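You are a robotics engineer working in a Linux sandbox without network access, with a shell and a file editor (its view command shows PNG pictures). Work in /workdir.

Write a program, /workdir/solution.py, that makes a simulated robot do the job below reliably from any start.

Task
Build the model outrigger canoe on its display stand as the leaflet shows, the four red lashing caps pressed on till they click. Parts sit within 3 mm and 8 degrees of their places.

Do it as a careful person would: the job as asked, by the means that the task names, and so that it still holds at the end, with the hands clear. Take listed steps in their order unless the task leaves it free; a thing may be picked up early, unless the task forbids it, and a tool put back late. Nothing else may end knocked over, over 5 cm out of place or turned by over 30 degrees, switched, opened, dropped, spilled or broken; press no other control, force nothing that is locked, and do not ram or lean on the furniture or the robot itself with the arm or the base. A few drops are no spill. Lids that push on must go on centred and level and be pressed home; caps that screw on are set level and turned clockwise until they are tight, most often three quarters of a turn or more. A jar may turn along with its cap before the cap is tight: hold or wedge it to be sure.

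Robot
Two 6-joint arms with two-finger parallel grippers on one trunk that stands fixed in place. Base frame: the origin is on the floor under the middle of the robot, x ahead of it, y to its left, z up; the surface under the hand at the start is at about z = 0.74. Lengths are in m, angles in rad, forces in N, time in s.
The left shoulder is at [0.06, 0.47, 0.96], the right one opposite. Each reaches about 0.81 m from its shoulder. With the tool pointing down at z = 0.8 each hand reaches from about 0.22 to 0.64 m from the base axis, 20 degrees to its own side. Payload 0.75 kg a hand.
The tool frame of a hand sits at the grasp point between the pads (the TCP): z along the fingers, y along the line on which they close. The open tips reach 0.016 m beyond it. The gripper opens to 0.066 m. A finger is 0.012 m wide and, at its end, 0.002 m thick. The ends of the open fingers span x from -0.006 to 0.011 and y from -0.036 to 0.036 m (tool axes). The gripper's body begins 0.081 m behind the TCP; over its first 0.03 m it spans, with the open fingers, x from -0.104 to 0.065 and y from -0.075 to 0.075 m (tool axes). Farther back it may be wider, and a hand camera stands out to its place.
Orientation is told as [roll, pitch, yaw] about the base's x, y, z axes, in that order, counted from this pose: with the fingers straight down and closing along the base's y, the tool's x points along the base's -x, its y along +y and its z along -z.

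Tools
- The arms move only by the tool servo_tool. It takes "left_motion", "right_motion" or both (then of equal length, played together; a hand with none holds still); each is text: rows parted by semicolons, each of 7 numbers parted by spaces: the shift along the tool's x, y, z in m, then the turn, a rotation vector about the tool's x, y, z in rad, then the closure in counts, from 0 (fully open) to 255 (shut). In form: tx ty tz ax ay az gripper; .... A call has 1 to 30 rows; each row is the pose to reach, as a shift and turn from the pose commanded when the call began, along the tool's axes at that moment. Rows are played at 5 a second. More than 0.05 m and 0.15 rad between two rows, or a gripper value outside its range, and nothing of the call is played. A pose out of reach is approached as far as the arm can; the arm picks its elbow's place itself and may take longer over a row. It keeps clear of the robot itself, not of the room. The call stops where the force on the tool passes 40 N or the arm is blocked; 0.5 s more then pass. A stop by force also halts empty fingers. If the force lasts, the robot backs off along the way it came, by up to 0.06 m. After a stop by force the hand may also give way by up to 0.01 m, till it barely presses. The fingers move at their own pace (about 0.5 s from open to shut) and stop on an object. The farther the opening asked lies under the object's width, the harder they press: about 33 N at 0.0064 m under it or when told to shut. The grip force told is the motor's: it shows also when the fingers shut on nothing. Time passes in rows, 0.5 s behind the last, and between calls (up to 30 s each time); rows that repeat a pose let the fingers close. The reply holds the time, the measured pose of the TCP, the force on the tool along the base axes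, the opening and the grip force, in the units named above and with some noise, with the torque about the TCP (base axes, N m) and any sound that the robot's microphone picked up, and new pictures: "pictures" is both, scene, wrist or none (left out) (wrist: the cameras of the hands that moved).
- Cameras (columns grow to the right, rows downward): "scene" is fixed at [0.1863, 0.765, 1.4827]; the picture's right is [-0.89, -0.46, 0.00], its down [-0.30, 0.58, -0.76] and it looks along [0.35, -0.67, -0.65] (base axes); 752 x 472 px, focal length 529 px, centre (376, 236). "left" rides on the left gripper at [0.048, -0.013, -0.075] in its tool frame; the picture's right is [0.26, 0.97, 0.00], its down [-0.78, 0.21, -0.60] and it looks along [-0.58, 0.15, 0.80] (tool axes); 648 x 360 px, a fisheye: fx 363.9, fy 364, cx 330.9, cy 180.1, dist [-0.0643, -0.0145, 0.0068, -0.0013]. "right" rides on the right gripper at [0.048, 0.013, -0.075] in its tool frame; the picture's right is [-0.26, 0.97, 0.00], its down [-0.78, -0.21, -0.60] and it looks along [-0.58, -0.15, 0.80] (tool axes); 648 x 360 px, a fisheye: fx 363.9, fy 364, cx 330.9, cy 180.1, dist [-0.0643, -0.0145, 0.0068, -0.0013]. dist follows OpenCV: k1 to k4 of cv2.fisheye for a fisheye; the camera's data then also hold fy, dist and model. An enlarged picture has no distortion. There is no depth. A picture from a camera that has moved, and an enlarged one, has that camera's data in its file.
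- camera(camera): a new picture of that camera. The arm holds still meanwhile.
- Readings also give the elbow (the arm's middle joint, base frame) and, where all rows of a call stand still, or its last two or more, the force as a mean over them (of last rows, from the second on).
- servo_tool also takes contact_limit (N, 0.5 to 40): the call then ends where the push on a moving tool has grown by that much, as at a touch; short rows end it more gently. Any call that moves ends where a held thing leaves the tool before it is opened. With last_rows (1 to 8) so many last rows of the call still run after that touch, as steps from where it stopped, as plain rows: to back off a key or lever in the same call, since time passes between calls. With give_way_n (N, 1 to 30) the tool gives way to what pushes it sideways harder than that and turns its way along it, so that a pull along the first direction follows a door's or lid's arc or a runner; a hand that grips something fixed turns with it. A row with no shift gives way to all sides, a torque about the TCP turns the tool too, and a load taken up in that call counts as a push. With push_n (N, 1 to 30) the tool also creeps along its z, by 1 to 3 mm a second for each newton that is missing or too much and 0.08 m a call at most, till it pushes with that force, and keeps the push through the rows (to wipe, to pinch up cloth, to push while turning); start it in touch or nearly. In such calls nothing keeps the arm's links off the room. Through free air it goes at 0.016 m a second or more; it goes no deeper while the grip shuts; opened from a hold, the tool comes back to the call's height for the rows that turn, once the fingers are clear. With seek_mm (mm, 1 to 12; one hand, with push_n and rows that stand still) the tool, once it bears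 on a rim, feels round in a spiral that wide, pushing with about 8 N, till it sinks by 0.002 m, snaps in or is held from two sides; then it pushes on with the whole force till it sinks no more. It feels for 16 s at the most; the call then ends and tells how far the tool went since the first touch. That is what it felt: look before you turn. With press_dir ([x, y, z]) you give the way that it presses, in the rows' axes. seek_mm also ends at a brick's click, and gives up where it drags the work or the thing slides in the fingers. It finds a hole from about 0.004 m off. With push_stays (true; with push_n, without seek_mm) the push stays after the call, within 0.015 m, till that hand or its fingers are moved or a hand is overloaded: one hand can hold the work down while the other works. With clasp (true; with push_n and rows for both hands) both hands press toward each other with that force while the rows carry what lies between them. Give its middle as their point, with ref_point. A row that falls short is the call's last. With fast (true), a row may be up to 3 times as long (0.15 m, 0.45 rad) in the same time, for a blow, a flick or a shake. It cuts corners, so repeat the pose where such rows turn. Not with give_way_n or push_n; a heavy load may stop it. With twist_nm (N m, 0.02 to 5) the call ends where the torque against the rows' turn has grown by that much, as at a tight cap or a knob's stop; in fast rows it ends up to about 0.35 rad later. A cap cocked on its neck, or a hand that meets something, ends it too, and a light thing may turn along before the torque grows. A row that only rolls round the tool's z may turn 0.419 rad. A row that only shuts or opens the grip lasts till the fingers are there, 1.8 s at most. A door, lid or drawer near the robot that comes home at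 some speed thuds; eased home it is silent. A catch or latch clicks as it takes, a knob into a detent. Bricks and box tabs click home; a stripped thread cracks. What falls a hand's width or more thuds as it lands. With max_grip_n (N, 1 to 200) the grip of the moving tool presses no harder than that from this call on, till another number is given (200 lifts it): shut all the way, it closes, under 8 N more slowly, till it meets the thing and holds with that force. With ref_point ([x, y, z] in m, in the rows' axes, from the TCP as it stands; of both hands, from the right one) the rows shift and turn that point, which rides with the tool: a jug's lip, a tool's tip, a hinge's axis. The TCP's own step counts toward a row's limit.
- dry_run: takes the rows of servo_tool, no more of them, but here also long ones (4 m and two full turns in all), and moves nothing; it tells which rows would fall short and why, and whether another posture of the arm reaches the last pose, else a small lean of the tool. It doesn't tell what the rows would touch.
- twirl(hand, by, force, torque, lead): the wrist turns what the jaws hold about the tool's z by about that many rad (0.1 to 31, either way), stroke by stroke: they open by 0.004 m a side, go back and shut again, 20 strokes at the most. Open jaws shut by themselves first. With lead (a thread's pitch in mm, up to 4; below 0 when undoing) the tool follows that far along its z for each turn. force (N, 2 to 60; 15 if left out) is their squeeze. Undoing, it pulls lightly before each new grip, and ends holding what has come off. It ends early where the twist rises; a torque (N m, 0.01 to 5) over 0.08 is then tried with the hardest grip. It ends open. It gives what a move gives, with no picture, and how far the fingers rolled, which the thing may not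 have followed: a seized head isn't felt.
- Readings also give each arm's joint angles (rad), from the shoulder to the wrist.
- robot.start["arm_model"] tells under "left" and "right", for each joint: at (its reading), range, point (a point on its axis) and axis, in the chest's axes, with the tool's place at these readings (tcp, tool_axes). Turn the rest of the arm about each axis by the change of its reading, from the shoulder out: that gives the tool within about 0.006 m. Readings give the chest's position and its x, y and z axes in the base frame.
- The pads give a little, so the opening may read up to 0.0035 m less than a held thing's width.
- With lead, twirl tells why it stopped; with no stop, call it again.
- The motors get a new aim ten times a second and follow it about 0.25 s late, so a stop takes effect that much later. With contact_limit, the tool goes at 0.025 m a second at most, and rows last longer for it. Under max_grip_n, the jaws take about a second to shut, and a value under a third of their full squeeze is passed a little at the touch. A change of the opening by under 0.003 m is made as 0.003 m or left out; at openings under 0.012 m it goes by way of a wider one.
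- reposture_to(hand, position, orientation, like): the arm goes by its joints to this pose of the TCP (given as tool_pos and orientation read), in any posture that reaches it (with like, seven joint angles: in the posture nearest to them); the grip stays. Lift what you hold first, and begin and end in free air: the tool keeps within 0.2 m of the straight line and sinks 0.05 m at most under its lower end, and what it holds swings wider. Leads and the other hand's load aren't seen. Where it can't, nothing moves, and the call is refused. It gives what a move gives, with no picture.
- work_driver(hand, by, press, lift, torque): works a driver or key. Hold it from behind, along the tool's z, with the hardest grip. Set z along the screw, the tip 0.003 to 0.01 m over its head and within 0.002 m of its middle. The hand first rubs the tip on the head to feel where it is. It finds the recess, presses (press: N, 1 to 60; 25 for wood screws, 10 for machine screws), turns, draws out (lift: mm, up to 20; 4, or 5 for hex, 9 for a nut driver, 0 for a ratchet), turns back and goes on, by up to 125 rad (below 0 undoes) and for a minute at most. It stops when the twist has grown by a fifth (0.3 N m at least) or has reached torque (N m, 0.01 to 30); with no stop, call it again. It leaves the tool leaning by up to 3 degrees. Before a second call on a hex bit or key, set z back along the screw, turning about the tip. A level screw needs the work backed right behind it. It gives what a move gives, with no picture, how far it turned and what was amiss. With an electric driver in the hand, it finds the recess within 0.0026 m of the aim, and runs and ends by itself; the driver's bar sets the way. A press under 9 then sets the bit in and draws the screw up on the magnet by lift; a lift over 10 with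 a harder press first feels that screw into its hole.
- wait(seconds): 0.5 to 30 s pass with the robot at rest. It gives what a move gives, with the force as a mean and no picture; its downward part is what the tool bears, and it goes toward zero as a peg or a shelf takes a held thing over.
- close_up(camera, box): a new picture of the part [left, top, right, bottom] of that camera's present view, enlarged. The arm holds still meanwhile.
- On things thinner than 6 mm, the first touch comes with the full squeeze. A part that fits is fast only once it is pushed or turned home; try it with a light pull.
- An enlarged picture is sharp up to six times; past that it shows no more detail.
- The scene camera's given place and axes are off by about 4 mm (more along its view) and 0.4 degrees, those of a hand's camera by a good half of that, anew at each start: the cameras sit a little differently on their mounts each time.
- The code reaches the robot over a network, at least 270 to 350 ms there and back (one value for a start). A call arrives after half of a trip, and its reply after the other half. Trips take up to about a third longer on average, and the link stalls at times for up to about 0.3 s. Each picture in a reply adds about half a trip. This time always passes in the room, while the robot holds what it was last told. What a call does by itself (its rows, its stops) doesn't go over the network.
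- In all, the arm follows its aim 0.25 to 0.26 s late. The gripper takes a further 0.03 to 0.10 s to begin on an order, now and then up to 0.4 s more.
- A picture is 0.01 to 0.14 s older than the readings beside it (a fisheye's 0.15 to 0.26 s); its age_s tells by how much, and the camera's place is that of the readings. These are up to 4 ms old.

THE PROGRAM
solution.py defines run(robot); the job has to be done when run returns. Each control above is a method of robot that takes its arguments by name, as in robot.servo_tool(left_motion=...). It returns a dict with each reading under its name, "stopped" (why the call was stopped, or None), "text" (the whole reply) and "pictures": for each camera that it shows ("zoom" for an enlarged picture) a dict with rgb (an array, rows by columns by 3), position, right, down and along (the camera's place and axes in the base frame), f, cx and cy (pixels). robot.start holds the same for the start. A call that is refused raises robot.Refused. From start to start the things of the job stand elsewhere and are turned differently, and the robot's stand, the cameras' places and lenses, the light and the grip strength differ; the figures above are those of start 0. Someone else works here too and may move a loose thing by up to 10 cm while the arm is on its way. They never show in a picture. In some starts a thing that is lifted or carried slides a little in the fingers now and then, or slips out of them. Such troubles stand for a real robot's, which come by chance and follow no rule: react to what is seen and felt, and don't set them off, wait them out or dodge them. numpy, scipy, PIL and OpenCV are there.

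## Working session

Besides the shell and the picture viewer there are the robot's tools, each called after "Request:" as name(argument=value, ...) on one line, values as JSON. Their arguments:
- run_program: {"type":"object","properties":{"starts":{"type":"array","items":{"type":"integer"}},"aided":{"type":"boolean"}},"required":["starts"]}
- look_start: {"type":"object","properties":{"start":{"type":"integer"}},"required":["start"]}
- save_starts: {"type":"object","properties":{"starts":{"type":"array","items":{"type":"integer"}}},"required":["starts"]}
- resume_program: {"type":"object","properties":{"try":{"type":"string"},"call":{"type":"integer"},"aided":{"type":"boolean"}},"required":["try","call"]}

Start 0 reads:
t: 0.0
left_tool_pos: [0.2673, 0.1134, 1.0911]
left_orientation: [0.01, 0.005, -0.002]
left_contact_force: [0.1, 0.9, -0.4]
left_ft_torque: [-0.07, 0.01, 0.01]
left_grip_width: 0.0661
left_finger_force: 0.1
left_joint angles: [1.044, 0.204, 0.0, 1.203, 0.0, 1.747, 1.042]
left_elbow: [0.1201, 0.367, 1.2421]
right_tool_pos: [0.3511, -0.2276, 1.0524]
right_orientation: [-0.009, 0.009, 0.002]
right_contact_force: [0.0, -0.8, 0.2]
right_ft_torque: [-0.01, 0.08, 0.04]
right_grip_width: 0.0661
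right_finger_force: 0.1
right_joint angles: [0.695, 0.073, 0.0, 1.506, 0.0, 1.574, 0.693]
right_elbow: [0.1219, -0.4178, 1.2551]
chest position: [-0.0, 0.0, 0.9601]
chest axes: [[1.0, 0.0, 0.0], [0.0, 1.0, 0.0], [0.0, 0.0, 1.0]]
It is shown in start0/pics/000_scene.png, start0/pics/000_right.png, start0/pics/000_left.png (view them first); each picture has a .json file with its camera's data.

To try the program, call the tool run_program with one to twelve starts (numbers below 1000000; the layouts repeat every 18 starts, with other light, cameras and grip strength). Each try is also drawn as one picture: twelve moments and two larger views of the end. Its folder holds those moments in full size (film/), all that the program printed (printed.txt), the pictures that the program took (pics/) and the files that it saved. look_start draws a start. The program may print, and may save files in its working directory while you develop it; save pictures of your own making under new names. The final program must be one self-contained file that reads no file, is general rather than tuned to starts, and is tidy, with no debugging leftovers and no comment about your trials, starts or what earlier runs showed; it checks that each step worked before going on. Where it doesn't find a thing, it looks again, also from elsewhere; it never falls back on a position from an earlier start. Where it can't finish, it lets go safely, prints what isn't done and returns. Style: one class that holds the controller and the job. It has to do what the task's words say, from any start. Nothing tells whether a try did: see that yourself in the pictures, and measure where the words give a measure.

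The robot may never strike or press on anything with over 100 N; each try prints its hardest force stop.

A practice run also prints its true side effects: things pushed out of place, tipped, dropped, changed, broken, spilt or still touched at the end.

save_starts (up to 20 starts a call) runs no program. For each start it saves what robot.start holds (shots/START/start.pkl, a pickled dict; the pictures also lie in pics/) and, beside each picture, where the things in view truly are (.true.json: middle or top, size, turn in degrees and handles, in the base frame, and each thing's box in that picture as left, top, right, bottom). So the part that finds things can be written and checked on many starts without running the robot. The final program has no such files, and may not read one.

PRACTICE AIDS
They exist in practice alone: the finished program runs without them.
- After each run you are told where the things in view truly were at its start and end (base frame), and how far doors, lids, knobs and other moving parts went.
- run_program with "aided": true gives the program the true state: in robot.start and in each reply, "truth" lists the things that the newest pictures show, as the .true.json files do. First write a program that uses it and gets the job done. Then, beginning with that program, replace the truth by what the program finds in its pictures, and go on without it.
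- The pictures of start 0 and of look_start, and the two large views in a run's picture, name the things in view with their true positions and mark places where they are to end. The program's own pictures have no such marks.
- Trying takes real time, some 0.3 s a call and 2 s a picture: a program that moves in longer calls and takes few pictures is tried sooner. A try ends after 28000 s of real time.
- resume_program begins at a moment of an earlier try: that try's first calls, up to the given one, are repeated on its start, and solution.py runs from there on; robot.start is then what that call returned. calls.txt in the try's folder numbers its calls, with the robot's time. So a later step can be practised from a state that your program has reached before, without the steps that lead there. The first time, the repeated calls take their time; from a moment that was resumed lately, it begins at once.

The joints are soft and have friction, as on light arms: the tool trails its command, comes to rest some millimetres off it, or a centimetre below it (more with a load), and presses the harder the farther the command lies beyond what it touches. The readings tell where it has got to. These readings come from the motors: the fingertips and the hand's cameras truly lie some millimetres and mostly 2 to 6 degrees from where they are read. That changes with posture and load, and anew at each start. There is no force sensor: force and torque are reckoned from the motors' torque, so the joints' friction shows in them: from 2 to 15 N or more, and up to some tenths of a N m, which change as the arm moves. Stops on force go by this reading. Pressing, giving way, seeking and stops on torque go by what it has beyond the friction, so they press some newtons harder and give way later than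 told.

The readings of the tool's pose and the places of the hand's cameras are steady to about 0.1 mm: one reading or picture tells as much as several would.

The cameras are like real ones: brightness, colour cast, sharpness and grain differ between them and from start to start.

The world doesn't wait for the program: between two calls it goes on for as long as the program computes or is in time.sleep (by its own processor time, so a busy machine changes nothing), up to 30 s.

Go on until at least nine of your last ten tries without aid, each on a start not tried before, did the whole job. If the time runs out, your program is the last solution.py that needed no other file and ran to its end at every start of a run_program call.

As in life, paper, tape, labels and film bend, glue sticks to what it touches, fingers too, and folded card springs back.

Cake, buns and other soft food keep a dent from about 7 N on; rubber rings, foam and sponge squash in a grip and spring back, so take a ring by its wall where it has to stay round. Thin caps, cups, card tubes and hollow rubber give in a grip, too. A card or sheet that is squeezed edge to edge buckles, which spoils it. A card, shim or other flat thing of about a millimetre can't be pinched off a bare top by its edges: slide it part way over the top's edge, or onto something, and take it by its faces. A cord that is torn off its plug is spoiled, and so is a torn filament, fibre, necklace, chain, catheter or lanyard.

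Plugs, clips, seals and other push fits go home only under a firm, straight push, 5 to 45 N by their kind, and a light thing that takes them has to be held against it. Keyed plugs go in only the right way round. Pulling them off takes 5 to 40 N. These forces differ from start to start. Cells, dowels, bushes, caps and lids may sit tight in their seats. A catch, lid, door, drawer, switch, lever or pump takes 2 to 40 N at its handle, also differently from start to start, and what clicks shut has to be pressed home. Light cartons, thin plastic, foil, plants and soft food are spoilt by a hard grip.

```bash
cd /workdir; ls -laR . | head -50; cat start0/pics/*.json; nproc; free -g; python3 -c "import numpy, scipy, cv2, PIL; print(numpy.__version__, scipy.__version__, cv2.__version__, PIL.__version__)"; python3 --version
```

```text
.:
total 16
drwxr-xr-x  4 agent agent 4096 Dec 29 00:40 .
drwxr-xr-x 22 root  root  4096 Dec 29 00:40 ..
drwxr-xr-x  2 agent agent 4096 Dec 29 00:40 pics
drwxr-xr-x  3 agent agent 4096 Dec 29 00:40 start0

./pics:
total 8
drwxr-xr-x 2 agent agent 4096 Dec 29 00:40 .
drwxr-xr-x 4 agent agent 4096 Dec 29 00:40 ..

./start0:
total 12
drwxr-xr-x 3 agent agent 4096 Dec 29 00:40 .
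drwxr-xr-x 4 agent agent 4096 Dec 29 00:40 ..
drwxr-xr-x 2 agent agent 4096 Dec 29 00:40 pics

./start0/pics:
total 1132
drwxr-xr-x 2 agent agent   4096 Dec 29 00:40 .
drwxr-xr-x 3 agent agent   4096 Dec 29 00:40 ..
-rw-r--r-- 1 agent agent    275 Jan  1  1970 000_left.json
-rw-r--r-- 1 agent agent 361807 Jan  1  1970 000_left.png
-rw-r--r-- 1 agent agent    278 Jan  1  1970 000_right.json
-rw-r--r-- 1 agent agent 318813 Jan  1  1970 000_right.png
-rw-r--r-- 1 agent agent    198 Jan  1  1970 000_scene.json
-rw-r--r-- 1 agent agent 453288 Jan  1  1970 000_scene.png
{"position": [0.2205, 0.1003, 1.167], "right": [-0.2561, 0.9665, 0.0134], "down": [0.7794, 0.1983, 0.5943], "along": [0.5717, 0.1627, -0.8042], "f": 363.9, "cx": 330.9, "cy": 180.1, "fy": 364.0, "dist": [-0.0643, -0.0145, 0.0068, -0.0013], "model": "fisheye", "age_s": 0.224}{"position": [0.3053, -0.2137, 1.1278], "right": [0.2534, 0.9673, -0.0091], "down": [0.7817, -0.1991, 0.5911], "along": [0.5699, -0.1569, -0.8066], "f": 363.9, "cx": 330.9, "cy": 180.1, "fy": 364.0, "dist": [-0.0643, -0.0145, 0.0068, -0.0013], "model": "fisheye", "age_s": 0.21}{"position": [0.1863, 0.765, 1.4827], "right": [-0.8876, -0.4607, 0.0], "down": [-0.3014, 0.5807, -0.7563], "along": [0.3484, -0.6713, -0.6542], "f": 529.2, "cx": 376.0, "cy": 236.0, "age_s": 0.129}2
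               total        used        free      shared  buff/cache   available
Mem:               3           0           3           0           0           3
Swap:              0           0           0
2.3.5 1.16.1 4.12.0 12.3.0
Python 3.13.15
```

View /workdir/start0/pics/000_scene.png

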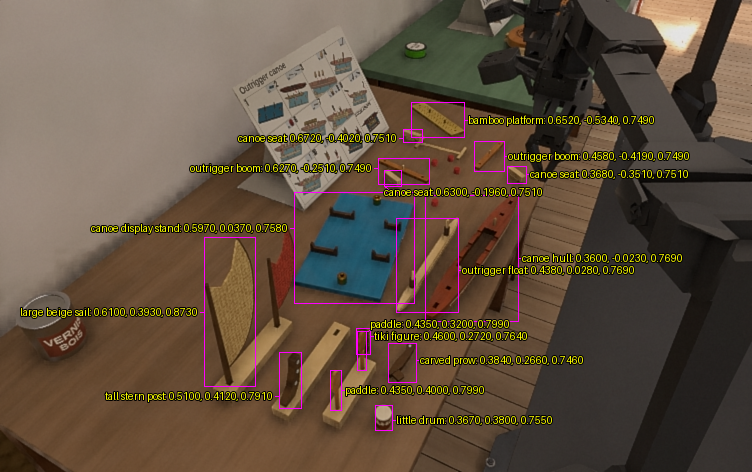

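View /workdir/start0/pics/000_right.png

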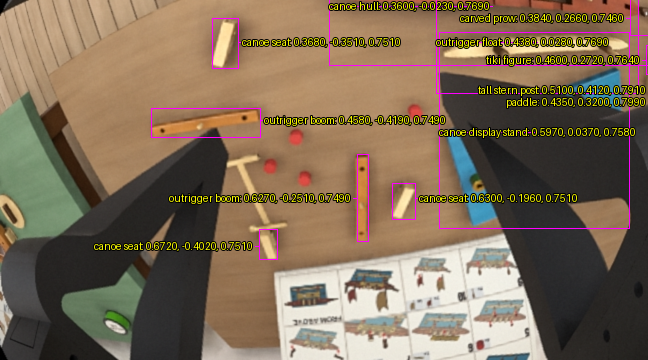

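View /workdir/start0/pics/000_left.png

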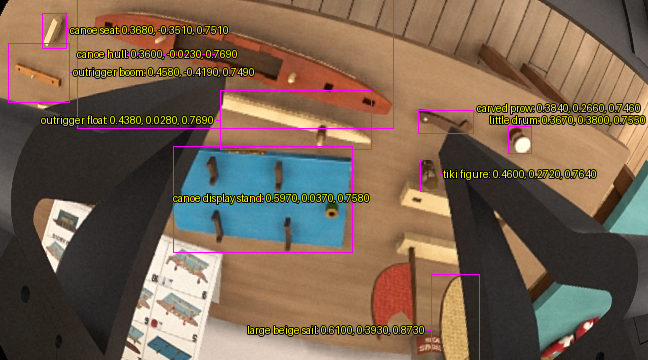

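Request:
save_starts(starts=[0,1,2,3,4,5,6,7,8,9,10,11,12,13,14,15,16,17])

```text
shots/0: start.pkl, pics/000_scene.true.json, pics/000_right.true.json, pics/000_left.true.json
shots/1: start.pkl, pics/000_scene.true.json, pics/000_right.true.json, pics/000_left.true.json
shots/2: start.pkl, pics/000_scene.true.json, pics/000_right.true.json, pics/000_left.true.json
shots/3: start.pkl, pics/000_scene.true.json, pics/000_right.true.json, pics/000_left.true.json
shots/4: start.pkl, pics/000_scene.true.json, pics/000_right.true.json, pics/000_left.true.json
shots/5: start.pkl, pics/000_scene.true.json, pics/000_right.true.json, pics/000_left.true.json
shots/6: start.pkl, pics/000_scene.true.json, pics/000_right.true.json, pics/000_left.true.json
shots/7: start.pkl, pics/000_scene.true.json, pics/000_right.true.json, pics/000_left.true.json
shots/8: start.pkl, pics/000_scene.true.json, pics/000_right.true.json, pics/000_left.true.json
shots/9: start.pkl, pics/000_scene.true.json, pics/000_right.true.json, pics/000_left.true.json
shots/10: start.pkl, pics/000_scene.true.json, pics/000_right.true.json, pics/000_left.true.json
shots/11: start.pkl, pics/000_scene.true.json, pics/000_right.true.json, pics/000_left.true.json
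shots/12: start.pkl, pics/000_scene.true.json, pics/000_right.true.json, pics/000_left.true.json
shots/13: start.pkl, pics/000_scene.true.json, pics/000_right.true.json, pics/000_left.true.json
shots/14: start.pkl, pics/000_scene.true.json, pics/000_right.true.json, pics/000_left.true.json
shots/15: start.pkl, pics/000_scene.true.json, pics/000_right.true.json, pics/000_left.true.json
shots/16: start.pkl, pics/000_scene.true.json, pics/000_right.true.json, pics/000_left.true.json
shots/17: start.pkl, pics/000_scene.true.json, pics/000_right.true.json, pics/000_left.true.json
```

```bash
cd /workdir; ls -R shots/0; cat shots/0/pics/000_scene.true.json; echo; cat shots/0/pics/000_right.true.json; echo; python3 -c "
import pickle
d=pickle.load(open('shots/0/start.pkl','rb'))
for k,v in d.items():
    if k=='pictures':
        for c,p in v.items(): print(c,{a:(b if a!='rgb' else b.shape) for a,b in p.items()})
    else: print(k,repr(v))
"
```

```text
shots/0:
pics
start.pkl

shots/0/pics:
000_left.json
000_left.png
000_left.true.json
000_right.json
000_right.png
000_right.true.json
000_scene.json
000_scene.png
000_scene.true.json
{"time_s": 0.0, "things": [{"name": "canoe display stand", "centre": [0.597, 0.037, 0.758], "size": [0.3, 0.175, 0.036], "yaw": -78.0, "tilt": 0, "foot_top_z": [0.74, 0.776], "box": [294, 192, 414, 303]}, {"name": "canoe hull", "centre": [0.36, -0.023, 0.769], "size": [0.41, 0.047, 0.059], "yaw": -95.0, "tilt": 0, "foot_top_z": [0.74, 0.799], "box": [425, 195, 518, 321]}, {"name": "outrigger float", "centre": [0.438, 0.028, 0.769], "size": [0.3, 0.02, 0.059], "yaw": -91.0, "tilt": 0, "foot_top_z": [0.74, 0.799], "box": [396, 218, 458, 312]}, {"name": "outrigger boom", "centre": [0.458, -0.419, 0.749], "size": [0.015, 0.15, 0.019], "yaw": 173.0, "tilt":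 0, "foot_top_z": [0.74, 0.759], "box": [474, 141, 504, 171]}, {"name": "outrigger boom", "centre": [0.627, -0.251, 0.749], "size": [0.015, 0.15, 0.019], "yaw": -101.0, "tilt": 0, "foot_top_z": [0.74, 0.759], "box": [378, 158, 429, 184]}, {"name": "canoe seat", "centre": [0.63, -0.196, 0.751], "size": [0.014, 0.052, 0.023], "yaw": 64.0, "tilt": 0, "foot_top_z": [0.74, 0.763], "box": [384, 170, 401, 186]}, {"name": "canoe seat", "centre": [0.368, -0.351, 0.751], "size": [0.014, 0.052, 0.023], "yaw": 56.0, "tilt": 0, "foot_top_z": [0.74, 0.763], "box": [507, 166, 526, 183]}, {"name": "canoe seat", "centre": [0.672, -0.402, 0.751], "size": [0.014, 0.052, 0.023], "yaw": -95.0, "tilt": 0, "foot_top_z": [0.74, 0.763], "box": [403, 129, 422, 142]}, {"name": "bamboo platform", "centre": [0.652, -0.534, 0.749], "size": [0.196, 0.046, 0.019], "yaw": -31.0, "tilt": 0, "foot_top_z": [0.74, 0.759], "box": [411, 102, 464, 137]}, {"name": "tiki figure", "centre": [0.46, 0.272, 0.764], "size": [0.021, 0.021, 0.048], "yaw": -43.0, "tilt": 0, "foot_top_z": [0.74, 0.788], "box": [356, 328, 370, 354]}, {"name": "little drum", "centre": [0.367, 0.38, 0.755], "size": [0.024, 0.024, 0.03], "yaw": 145.0, "tilt": 0, "foot_top_z": [0.74, 0.77], "box": [375, 405, 392, 430]}, {"name": "carved prow", "centre": [0.384, 0.266, 0.746], "size": [0.078, 0.012, 0.046], "yaw": 66.0, "tilt": 90, "foot_top_z": [0.74, 0.752], "box": [388, 343, 416, 382]}, {"name": "tall stern post", "centre": [0.51, 0.412, 0.791], "size": [0.048, 0.012, 0.092], "yaw": -90.0, "tilt": 2, "foot_top_z": [0.744, 0.838], "box": [279, 352, 301, 408]}, {"name": "paddle", "centre": [0.435, 0.4, 0.799], "size": [0.022, 0.007, 0.11], "yaw": -90.0, "tilt": 0, "foot_top_z": [0.744, 0.854], "box": [330, 370, 341, 410]}, {"name": "paddle",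 "centre": [0.435, 0.32, 0.799], "size": [0.022, 0.007, 0.11], "yaw": -90.0, "tilt": 0, "foot_top_z": [0.744, 0.854], "box": [357, 331, 366, 370]}, {"name": "large beige sail", "centre": [0.61, 0.393, 0.873], "size": [0.094, 0.011, 0.26], "yaw": -90.0, "tilt": 3, "foot_top_z": [0.741, 1.005], "box": [204, 237, 255, 386]}]}
{"time_s": 0.0, "things": [{"name": "canoe display stand", "centre": [0.597, 0.037, 0.758], "size": [0.3, 0.175, 0.036], "yaw": -78.0, "tilt": 0, "foot_top_z": [0.74, 0.776], "box": [439, 32, 629, 228]}, {"name": "canoe hull", "centre": [0.36, -0.023, 0.769], "size": [0.41, 0.047, 0.059], "yaw": -95.0, "tilt": 0, "foot_top_z": [0.74, 0.799], "box": [329, -75, 655, 65]}, {"name": "outrigger float", "centre": [0.438, 0.028, 0.769], "size": [0.3, 0.02, 0.059], "yaw": -91.0, "tilt": 0, "foot_top_z": [0.74, 0.799], "box": [436, -7, 638, 93]}, {"name": "outrigger boom", "centre": [0.458, -0.419, 0.749], "size": [0.015, 0.15, 0.019], "yaw": 173.0, "tilt": 0, "foot_top_z": [0.74, 0.759], "box": [151, 108, 260, 137]}, {"name": "outrigger boom", "centre": [0.627, -0.251, 0.749], "size": [0.015, 0.15, 0.019], "yaw": -101.0, "tilt": 0, "foot_top_z": [0.74, 0.759], "box": [357, 154, 368, 241]}, {"name": "canoe seat", "centre": [0.63, -0.196, 0.751], "size": [0.014, 0.052, 0.023], "yaw": 64.0, "tilt": 0, "foot_top_z": [0.74, 0.763], "box": [392, 183, 415, 219]}, {"name": "canoe seat", "centre": [0.368, -0.351, 0.751], "size": [0.014, 0.052, 0.023], "yaw": 56.0, "tilt": 0, "foot_top_z": [0.74, 0.763], "box": [212, 18, 238, 68]}, {"name": "canoe seat", "centre": [0.672, -0.402, 0.751], "size": [0.014, 0.052, 0.023], "yaw": -95.0, "tilt": 0, "foot_top_z": [0.74, 0.763], "box": [259, 229, 277, 259]}, {"name": "bamboo platform", "centre": [0.652, -0.534, 0.749], "size":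 [0.196, 0.046, 0.019], "yaw": -31.0, "tilt": 0, "foot_top_z": [0.74, 0.759]}, {"name": "tiki figure", "centre": [0.46, 0.272, 0.764], "size": [0.021, 0.021, 0.048], "yaw": -43.0, "tilt": 0, "foot_top_z": [0.74, 0.788], "box": [646, 45, 674, 74]}, {"name": "little drum", "centre": [0.367, 0.38, 0.755], "size": [0.024, 0.024, 0.03], "yaw": 145.0, "tilt": 0, "foot_top_z": [0.74, 0.77]}, {"name": "carved prow", "centre": [0.384, 0.266, 0.746], "size": [0.078, 0.012, 0.046], "yaw": 66.0, "tilt": 90, "foot_top_z": [0.74, 0.752], "box": [630, -13, 673, 35]}, {"name": "tall stern post", "centre": [0.51, 0.412, 0.791], "size": [0.048, 0.012, 0.092], "yaw": -90.0, "tilt": 2, "foot_top_z": [0.744, 0.838], "box": [688, 78, 698, 98]}, {"name": "paddle", "centre": [0.435, 0.4, 0.799], "size": [0.022, 0.007, 0.11], "yaw": -90.0, "tilt": 0, "foot_top_z": [0.744, 0.854]}, {"name": "paddle", "centre": [0.435, 0.32, 0.799], "size": [0.022, 0.007, 0.11], "yaw": -90.0, "tilt": 0, "foot_top_z": [0.744, 0.854], "box": [671, 43, 690, 60]}, {"name": "large beige sail", "centre": [0.61, 0.393, 0.873], "size": [0.094, 0.011, 0.26], "yaw": -90.0, "tilt": 3, "foot_top_z": [0.741, 1.005]}]}
stopped None
text 't: 0.0\nleft_tool_pos: [0.2673, 0.1134, 1.0911]\nleft_orientation: [0.01, 0.005, -0.002]\nleft_contact_force: [0.1, 0.9, -0.4]\nleft_ft_torque: [-0.07, 0.01, 0.01]\nleft_grip_width: 0.0661\nleft_finger_force: 0.1\nleft_joint angles: [1.044, 0.204, 0.0, 1.203, 0.0, 1.747, 1.042]\nleft_elbow: [0.1201, 0.367, 1.2421]\nright_tool_pos: [0.3511, -0.2276, 1.0524]\nright_orientation: [-0.009, 0.009, 0.002]\nright_contact_force: [0.0, -0.8, 0.2]\nright_ft_torque: [-0.01, 0.08, 0.04]\nright_grip_width: 0.0661\nright_finger_force: 0.1\nright_joint angles: [0.695, 0.073, 0.0, 1.506, 0.0, 1.574, 0.693]\nright_elbow: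 [0.1219, -0.4178, 1.2551]\nchest position: [-0.0, 0.0, 0.9601]\nchest axes: [[1.0, 0.0, 0.0], [0.0, 1.0, 0.0], [0.0, 0.0, 1.0]]'
t 0.0
left_tool_pos [0.2673, 0.1134, 1.0911]
left_orientation [0.01, 0.005, -0.002]
left_contact_force [0.1, 0.9, -0.4]
left_ft_torque [-0.07, 0.01, 0.01]
left_grip_width 0.0661
left_finger_force 0.1
left_joint angles [1.044, 0.204, 0.0, 1.203, 0.0, 1.747, 1.042]
left_elbow [0.1201, 0.367, 1.2421]
right_tool_pos [0.3511, -0.2276, 1.0524]
right_orientation [-0.009, 0.009, 0.002]
right_contact_force [0.0, -0.8, 0.2]
right_ft_torque [-0.01, 0.08, 0.04]
right_grip_width 0.0661
right_finger_force 0.1
right_joint angles [0.695, 0.073, 0.0, 1.506, 0.0, 1.574, 0.693]
right_elbow [0.1219, -0.4178, 1.2551]
chest position [-0.0, 0.0, 0.9601]
chest axes [[1.0, 0.0, 0.0], [0.0, 1.0, 0.0], [0.0, 0.0, 1.0]]
scene {'position': array([0.1863, 0.765 , 1.4827]), 'right': array([-0.8876, -0.4607,  0.    ]), 'down': array([-0.3014,  0.5807, -0.7563]), 'along': array([ 0.3484, -0.6713, -0.6542]), 'f': 529.2, 'cx': 376.0, 'cy': 236.0, 'age_s': 0.129, 'rgb': (472, 752, 3)}
right {'position': array([ 0.3053, -0.2137,  1.1278]), 'right': array([ 0.2534,  0.9673, -0.0091]), 'down': array([ 0.7817, -0.1991,  0.5911]), 'along': array([ 0.5699, -0.1569, -0.8066]), 'f': 363.9, 'cx': 330.9, 'cy': 180.1, 'fy': 364.0, 'dist': array([-0.0643, -0.0145,  0.0068, -0.0013]), 'model': 'fisheye', 'age_s': 0.21, 'rgb': (360, 648, 3)}
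left {'position': array([0.2205, 0.1003, 1.167 ]), 'right': array([-0.2561,  0.9665,  0.0134]), 'down': array([0.7794, 0.1983, 0.5943]), 'along': array([ 0.5717,  0.1627, -0.8042]), 'f': 363.9, 'cx': 330.9, 'cy': 180.1, 'fy': 364.0, 'dist': array([-0.0643, -0.0145,  0.0068, -0.0013]), 'model': 'fisheye', 'age_s': 0.224, 'rgb': (360, 648, 3)}
arm_model {'left': {'at': [1.04441, 0.20385, 0.0, 1.20271, 0.0, 1.7476, 1.04249], 'range': [[-3.05433, 3.05433], [-1.81514, 1.22173], [0.0, 0.0], [0.03491, 3.10669], [-3.05433, 3.05433], [-1.8326, 2.19911], [-3.05433, 3.05433]], 'point': [[0.06, 0.47, -0.048], [0.06, 0.47, 0.0], [0.06, 0.47, 0.0], [0.1198, 0.367, 0.2817], [0.2189, 0.1964, 0.3144], [0.2685, 0.1111, 0.3308], [0.2678, 0.1123, 0.226]], 'axis': [[0.0, 0.0, -1.0], [0.8647, 0.5024, 0.0], [0.0, 0.0, 0.0], [0.8647, 0.5024, 0.0], [-0.4956, 0.853, -0.1635], [0.8647, 0.5024, 0.0001], [0.0063, -0.0109, 0.9999]], 'slides': [False, False, False, False, False, False, False], 'tcp': [0.2673, 0.1133, 0.131], 'tool_axes': [[-1.0, 0.0011, 0.0055], [0.0012, 0.9999, 0.0109], [-0.0055, 0.0109, -0.9999]]}, 'right': {'at': [0.69499, 0.07295, 0.0, 1.50692, -0.00087, 1.57411, 0.69324], 'range': [[-3.05433, 3.05433], [-1.81514, 1.22173], [0.0, 0.0], [0.03491, 3.10669], [-3.05433, 3.05433], [-1.8326, 2.19911], [-3.05433, 3.05433]], 'point': [[0.06, -0.47, -0.0481], [0.06, -0.47, 0.0], [0.06, -0.47, 0.0], [0.1224, -0.418, 0.2949], [0.276, -0.2899, 0.2931], [0.3528, -0.2258, 0.2921], [0.3518, -0.2267, 0.1874]], 'axis': [[0.0, 0.0, 1.0], [-0.6404, 0.768, 0.0], [0.0, 0.0, 0.0], [-0.6404, 0.768, 0.0], [0.768, 0.6404, -0.0091], [-0.6404, 0.768, -0.0008], [-0.0089, -0.0085, -0.9999]], 'slides': [False, False, False, False, False, False, False], 'tcp': [0.3511, -0.2275, 0.0924], 'tool_axes': [[-1.0, -0.001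, 0.0082], [-0.0011, 1.0, -0.0085], [-0.0081, -0.0085, -0.9999]]}}
```

View /workdir/shots/0/pics/000_scene.png

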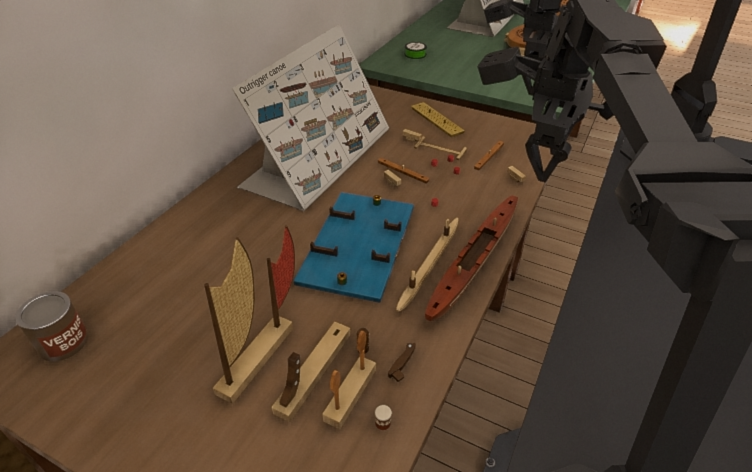

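```bash
cd /workdir; mkdir -p v; python3 -c "
from PIL import Image
for g in range(3):
    W=Image.new('RGB',(752*2,472*3))
    for i in range(6):
        W.paste(Image.open(f'shots/{g*6+i}/pics/000_scene.png'),((i%2)*752,(i//2)*472))
    W.save(f'v/all{g}.png')
"
python3 -c "
import json
for s in range(18):
    d={}
    print('start',s)
    for c in ['scene','left','right']:
        for t in json.load(open(f'shots/{s}/pics/000_{c}.true.json'))['things']:
            d[(t['name'],tuple(t['centre']))]=t
    for t in d.values(): print('  ',t['name'],t['centre'],t['yaw'],t['tilt'], t['size'] if s<2 else '')
" | head -150
```

```text
start 0
   canoe display stand [0.597, 0.037, 0.758] -78.0 0 [0.3, 0.175, 0.036]
   canoe hull [0.36, -0.023, 0.769] -95.0 0 [0.41, 0.047, 0.059]
   outrigger float [0.438, 0.028, 0.769] -91.0 0 [0.3, 0.02, 0.059]
   outrigger boom [0.458, -0.419, 0.749] 173.0 0 [0.015, 0.15, 0.019]
   outrigger boom [0.627, -0.251, 0.749] -101.0 0 [0.015, 0.15, 0.019]
   canoe seat [0.63, -0.196, 0.751] 64.0 0 [0.014, 0.052, 0.023]
   canoe seat [0.368, -0.351, 0.751] 56.0 0 [0.014, 0.052, 0.023]
   canoe seat [0.672, -0.402, 0.751] -95.0 0 [0.014, 0.052, 0.023]
   bamboo platform [0.652, -0.534, 0.749] -31.0 0 [0.196, 0.046, 0.019]
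   tiki figure [0.46, 0.272, 0.764] -43.0 0 [0.021, 0.021, 0.048]
   little drum [0.367, 0.38, 0.755] 145.0 0 [0.024, 0.024, 0.03]
   carved prow [0.384, 0.266, 0.746] 66.0 90 [0.078, 0.012, 0.046]
   tall stern post [0.51, 0.412, 0.791] -90.0 2 [0.048, 0.012, 0.092]
   paddle [0.435, 0.4, 0.799] -90.0 0 [0.022, 0.007, 0.11]
   paddle [0.435, 0.32, 0.799] -90.0 0 [0.022, 0.007, 0.11]
   large beige sail [0.61, 0.393, 0.873] -90.0 3 [0.094, 0.011, 0.26]
start 1
   canoe display stand [0.642, 0.091, 0.758] -95.0 0 [0.3, 0.175, 0.036]
   canoe hull [0.408, 0.067, 0.769] -93.0 0 [0.41, 0.047, 0.059]
   outrigger float [0.484, 0.117, 0.769] -95.0 0 [0.3, 0.02, 0.059]
   outrigger boom [0.711, -0.241, 0.749] -73.0 0 [0.015, 0.15, 0.019]
   outrigger boom [0.448, -0.477, 0.749] 56.0 0 [0.015, 0.15, 0.019]
   canoe seat [0.527, -0.167, 0.751] -110.0 0 [0.014, 0.052, 0.023]
   canoe seat [0.441, -0.214, 0.751] -1.0 0 [0.014, 0.052, 0.023]
   canoe seat [0.424, -0.309, 0.751] -173.0 0 [0.014, 0.052, 0.023]
   bamboo platform [0.662, -0.444, 0.749] 148.0 0 [0.196, 0.046, 0.019]
   tiki figure [0.604, 0.391, 0.764] 85.0 0 [0.021, 0.021, 0.048]
   little drum [0.403, 0.512, 0.755] 40.0 0 [0.024, 0.024, 0.03]
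   carved prow [0.563, 0.315, 0.763] -90.0 19 [0.078, 0.012, 0.046]
   tall stern post [0.56, 0.462, 0.791] -90.0 2 [0.048, 0.012, 0.092]
   paddle [0.485, 0.45, 0.799] -90.0 0 [0.022, 0.007, 0.11]
   paddle [0.485, 0.37, 0.799] -90.0 0 [0.022, 0.007, 0.11]
   large beige sail [0.66, 0.443, 0.873] -90.0 3 [0.094, 0.011, 0.26]
start 2
   canoe display stand [0.568, 0.05, 0.758] -90.0 0 
   canoe hull [0.359, 0.063, 0.769] 91.0 0 
   outrigger float [0.431, 0.082, 0.769] -90.0 0 
   outrigger boom [0.575, -0.213, 0.749] -83.0 0 
   outrigger boom [0.559, -0.259, 0.749] -94.0 0 
   canoe seat [0.693, -0.2, 0.751] -146.0 0 
   canoe seat [0.385, -0.295, 0.751] 6.0 0 
   canoe seat [0.577, -0.156, 0.751] 123.0 0 
   bamboo platform [0.519, -0.486, 0.749] 25.0 0 
   tiki figure [0.596, 0.23, 0.764] -164.0 0 
   little drum [0.684, 0.31, 0.755] -43.0 0 
   carved prow [0.336, 0.328, 0.746] -85.0 90 
   tall stern post [0.51, 0.462, 0.791] -90.0 2 
   paddle [0.435, 0.45, 0.799] -90.0 0 
   paddle [0.435, 0.37, 0.799] -90.0 0 
   large beige sail [0.61, 0.443, 0.873] -90.0 3 
start 3
   canoe display stand [0.577, 0.109, 0.758] -98.0 0 
   canoe hull [0.368, 0.1, 0.769] -90.0 0 
   outrigger float [0.432, 0.1, 0.769] -86.0 0 
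   outrigger boom [0.534, -0.158, 0.749] -98.0 0 
   outrigger boom [0.657, -0.235, 0.749] -84.0 0 
   canoe seat [0.38, -0.253, 0.751] -76.0 0 
   canoe seat [0.395, -0.439, 0.751] 6.0 0 
   canoe seat [0.682, -0.152, 0.751] 67.0 0 
   bamboo platform [0.614, -0.37, 0.753] 33.0 10 
   tiki figure [0.38, 0.562, 0.764] -90.0 0 
   little drum [0.305, 0.268, 0.755] 92.0 0 
   carved prow [0.551, 0.402, 0.746] -114.0 90 
   tall stern post [0.51, 0.512, 0.791] -90.0 2 
   paddle [0.435, 0.5, 0.799] -90.0 0 
   paddle [0.435, 0.42, 0.799] -90.0 0 
   large beige sail [0.61, 0.493, 0.873] -90.0 3 
start 4
   canoe display stand [0.518, 0.05, 0.758] -90.0 0 
   canoe hull [0.317, 0.033, 0.769] -87.0 0 
   outrigger float [0.383, 0.076, 0.769] -91.0 0 
   outrigger boom [0.344, -0.452, 0.749] 105.0 0 
   outrigger boom [0.593, -0.148, 0.749] 71.0 0 
   canoe seat [0.425, -0.268, 0.751] -16.0 0 
   canoe seat [0.319, -0.254, 0.751] 146.0 0 
   canoe seat [0.404, -0.341, 0.751] -107.0 0 
   bamboo platform [0.531, -0.435, 0.753] -66.0 4 
   tiki figure [0.43, 0.246, 0.764] -78.0 0 
   little drum [0.305, 0.273, 0.755] 162.0 0 
   carved prow [0.515, 0.229, 0.746] 158.0 90 
   tall stern post [0.46, 0.462, 0.791] -90.0 2 
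   paddle [0.385, 0.45, 0.799] -90.0 0 
   paddle [0.385, 0.37, 0.799] -90.0 0 
   large beige sail [0.56, 0.443, 0.873] -90.0 3 
start 5
   canoe display stand [0.664, 0.179, 0.758] -5.0 0 
   canoe hull [0.369, 0.139, 0.769] -93.0 0 
   outrigger float [0.446, 0.17, 0.769] -92.0 0 
   outrigger boom [0.66, -0.055, 0.749] 72.0 0 
   outrigger boom [0.606, -0.234, 0.749] -98.0 0 
   canoe seat [0.558, -0.146, 0.751] 114.0 0 
   canoe seat [0.402, -0.169, 0.751] 63.0 0 
   canoe seat [0.517, -0.368, 0.751] -121.0 0 
   bamboo platform [0.598, -0.302, 0.756] 1.0 0 
   tiki figure [0.479, 0.386, 0.764] -34.0 0 
   little drum [0.346, 0.466, 0.755] 163.0 0 
   carved prow [0.671, 0.48, 0.746] -141.0 90 
   tall stern post [0.51, 0.512, 0.791] -90.0 2 
   paddle [0.435, 0.5, 0.799] -90.0 0 
   paddle [0.435, 0.42, 0.799] -90.0 0 
   large beige sail [0.61, 0.493, 0.873] -90.0 3 
start 6
   canoe display stand [0.491, 0.002, 0.758] -89.0 0 
   canoe hull [0.278, -0.104, 0.769] -91.0 0 
   outrigger float [0.34, 0.006, 0.769] -92.0 0 
   outrigger boom [0.438, -0.253, 0.749] 92.0 0 
   outrigger boom [0.551, -0.314, 0.749] -71.0 0 
   canoe seat [0.407, -0.204, 0.751] 64.0 0 
   canoe seat [0.308, -0.369, 0.751] -78.0 0 
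   canoe seat [0.309, -0.438, 0.751] 90.0 0 
   bamboo platform [0.557, -0.461, 0.754] -93.0 13 
   tiki figure [0.431, 0.226, 0.764] -106.0 0 
   little drum [0.56, 0.305, 0.755] -178.0 0 
   carved prow [0.396, 0.52, 0.746] 170.0 90 
   tall stern post [0.41, 0.412, 0.791] -90.0 2 
   paddle [0.335, 0.4, 0.799] -90.0 0 
   paddle [0.335, 0.32, 0.799] -90.0 0 
   large beige sail [0.51, 0.393, 0.873] -90.0 3 
start 7
   canoe display stand [0.536, 0.015, 0.758] -94.0 0 
   canoe hull [0.318, 0.0, 0.769] -90.0 0 
   outrigger float [0.384, 0.029, 0.769] -89.0 0 
   outrigger boom [0.597, -0.255, 0.749] -70.0 0 
   outrigger boom [0.593, -0.348, 0.749] 112.0 0 
   canoe seat [0.372, -0.286, 0.751] -140.0 0 
   canoe seat [0.399, -0.192, 0.751] 139.0 0 
   canoe seat [0.363, -0.363, 0.751] -172.0 0 
   bamboo platform [0.492, -0.456, 0.749] -175.0 0 
   tiki figure [0.504, 0.455, 0.764] -160.0 0 
   little drum [0.322, 0.366, 0.755] -172.0 0 
   carved prow [0.259, 0.121, 0.746] 95.0 90 
   tall stern post [0.46, 0.412, 0.791] -90.0 2 
   paddle [0.385, 0.4, 0.799] -90.0 0 
   paddle [0.385, 0.32, 0.799] -90.0 0 
   large beige sail [0.56, 0.393, 0.873] -90.0 3 
start 8
   canoe display stand [0.568, 0.0, 0.758] -90.0 0 
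   canoe hull [0.356, 0.025, 0.769] -90.0 0 
   outrigger float [0.43, 0.036, 0.769] -83.0 0 
   outrigger boom [0.602, -0.275, 0.749] -5.0 0 
   outrigger boom [0.662, -0.245, 0.749] -16.0 0 
   canoe seat [0.499, -0.295, 0.751] -34.0 0 
   canoe seat [0.433, -0.291, 0.751] -6.0 0 
   canoe seat [0.53, -0.211, 0.751] 155.0 0 
   bamboo platform [0.574, -0.472, 0.751] 67.0 1 
   tiki figure [0.411, 0.247, 0.764] 98.0 0 
   little drum [0.645, 0.224, 0.755] 86.0 0 
   carved prow [0.555, 0.184, 0.746] -5.0 90 
   tall stern post [0.51, 0.412, 0.791] -90.0 2 Exception ignored on flushing sys.stdout:
BrokenPipeError: [Errno 32] Broken pipe
```

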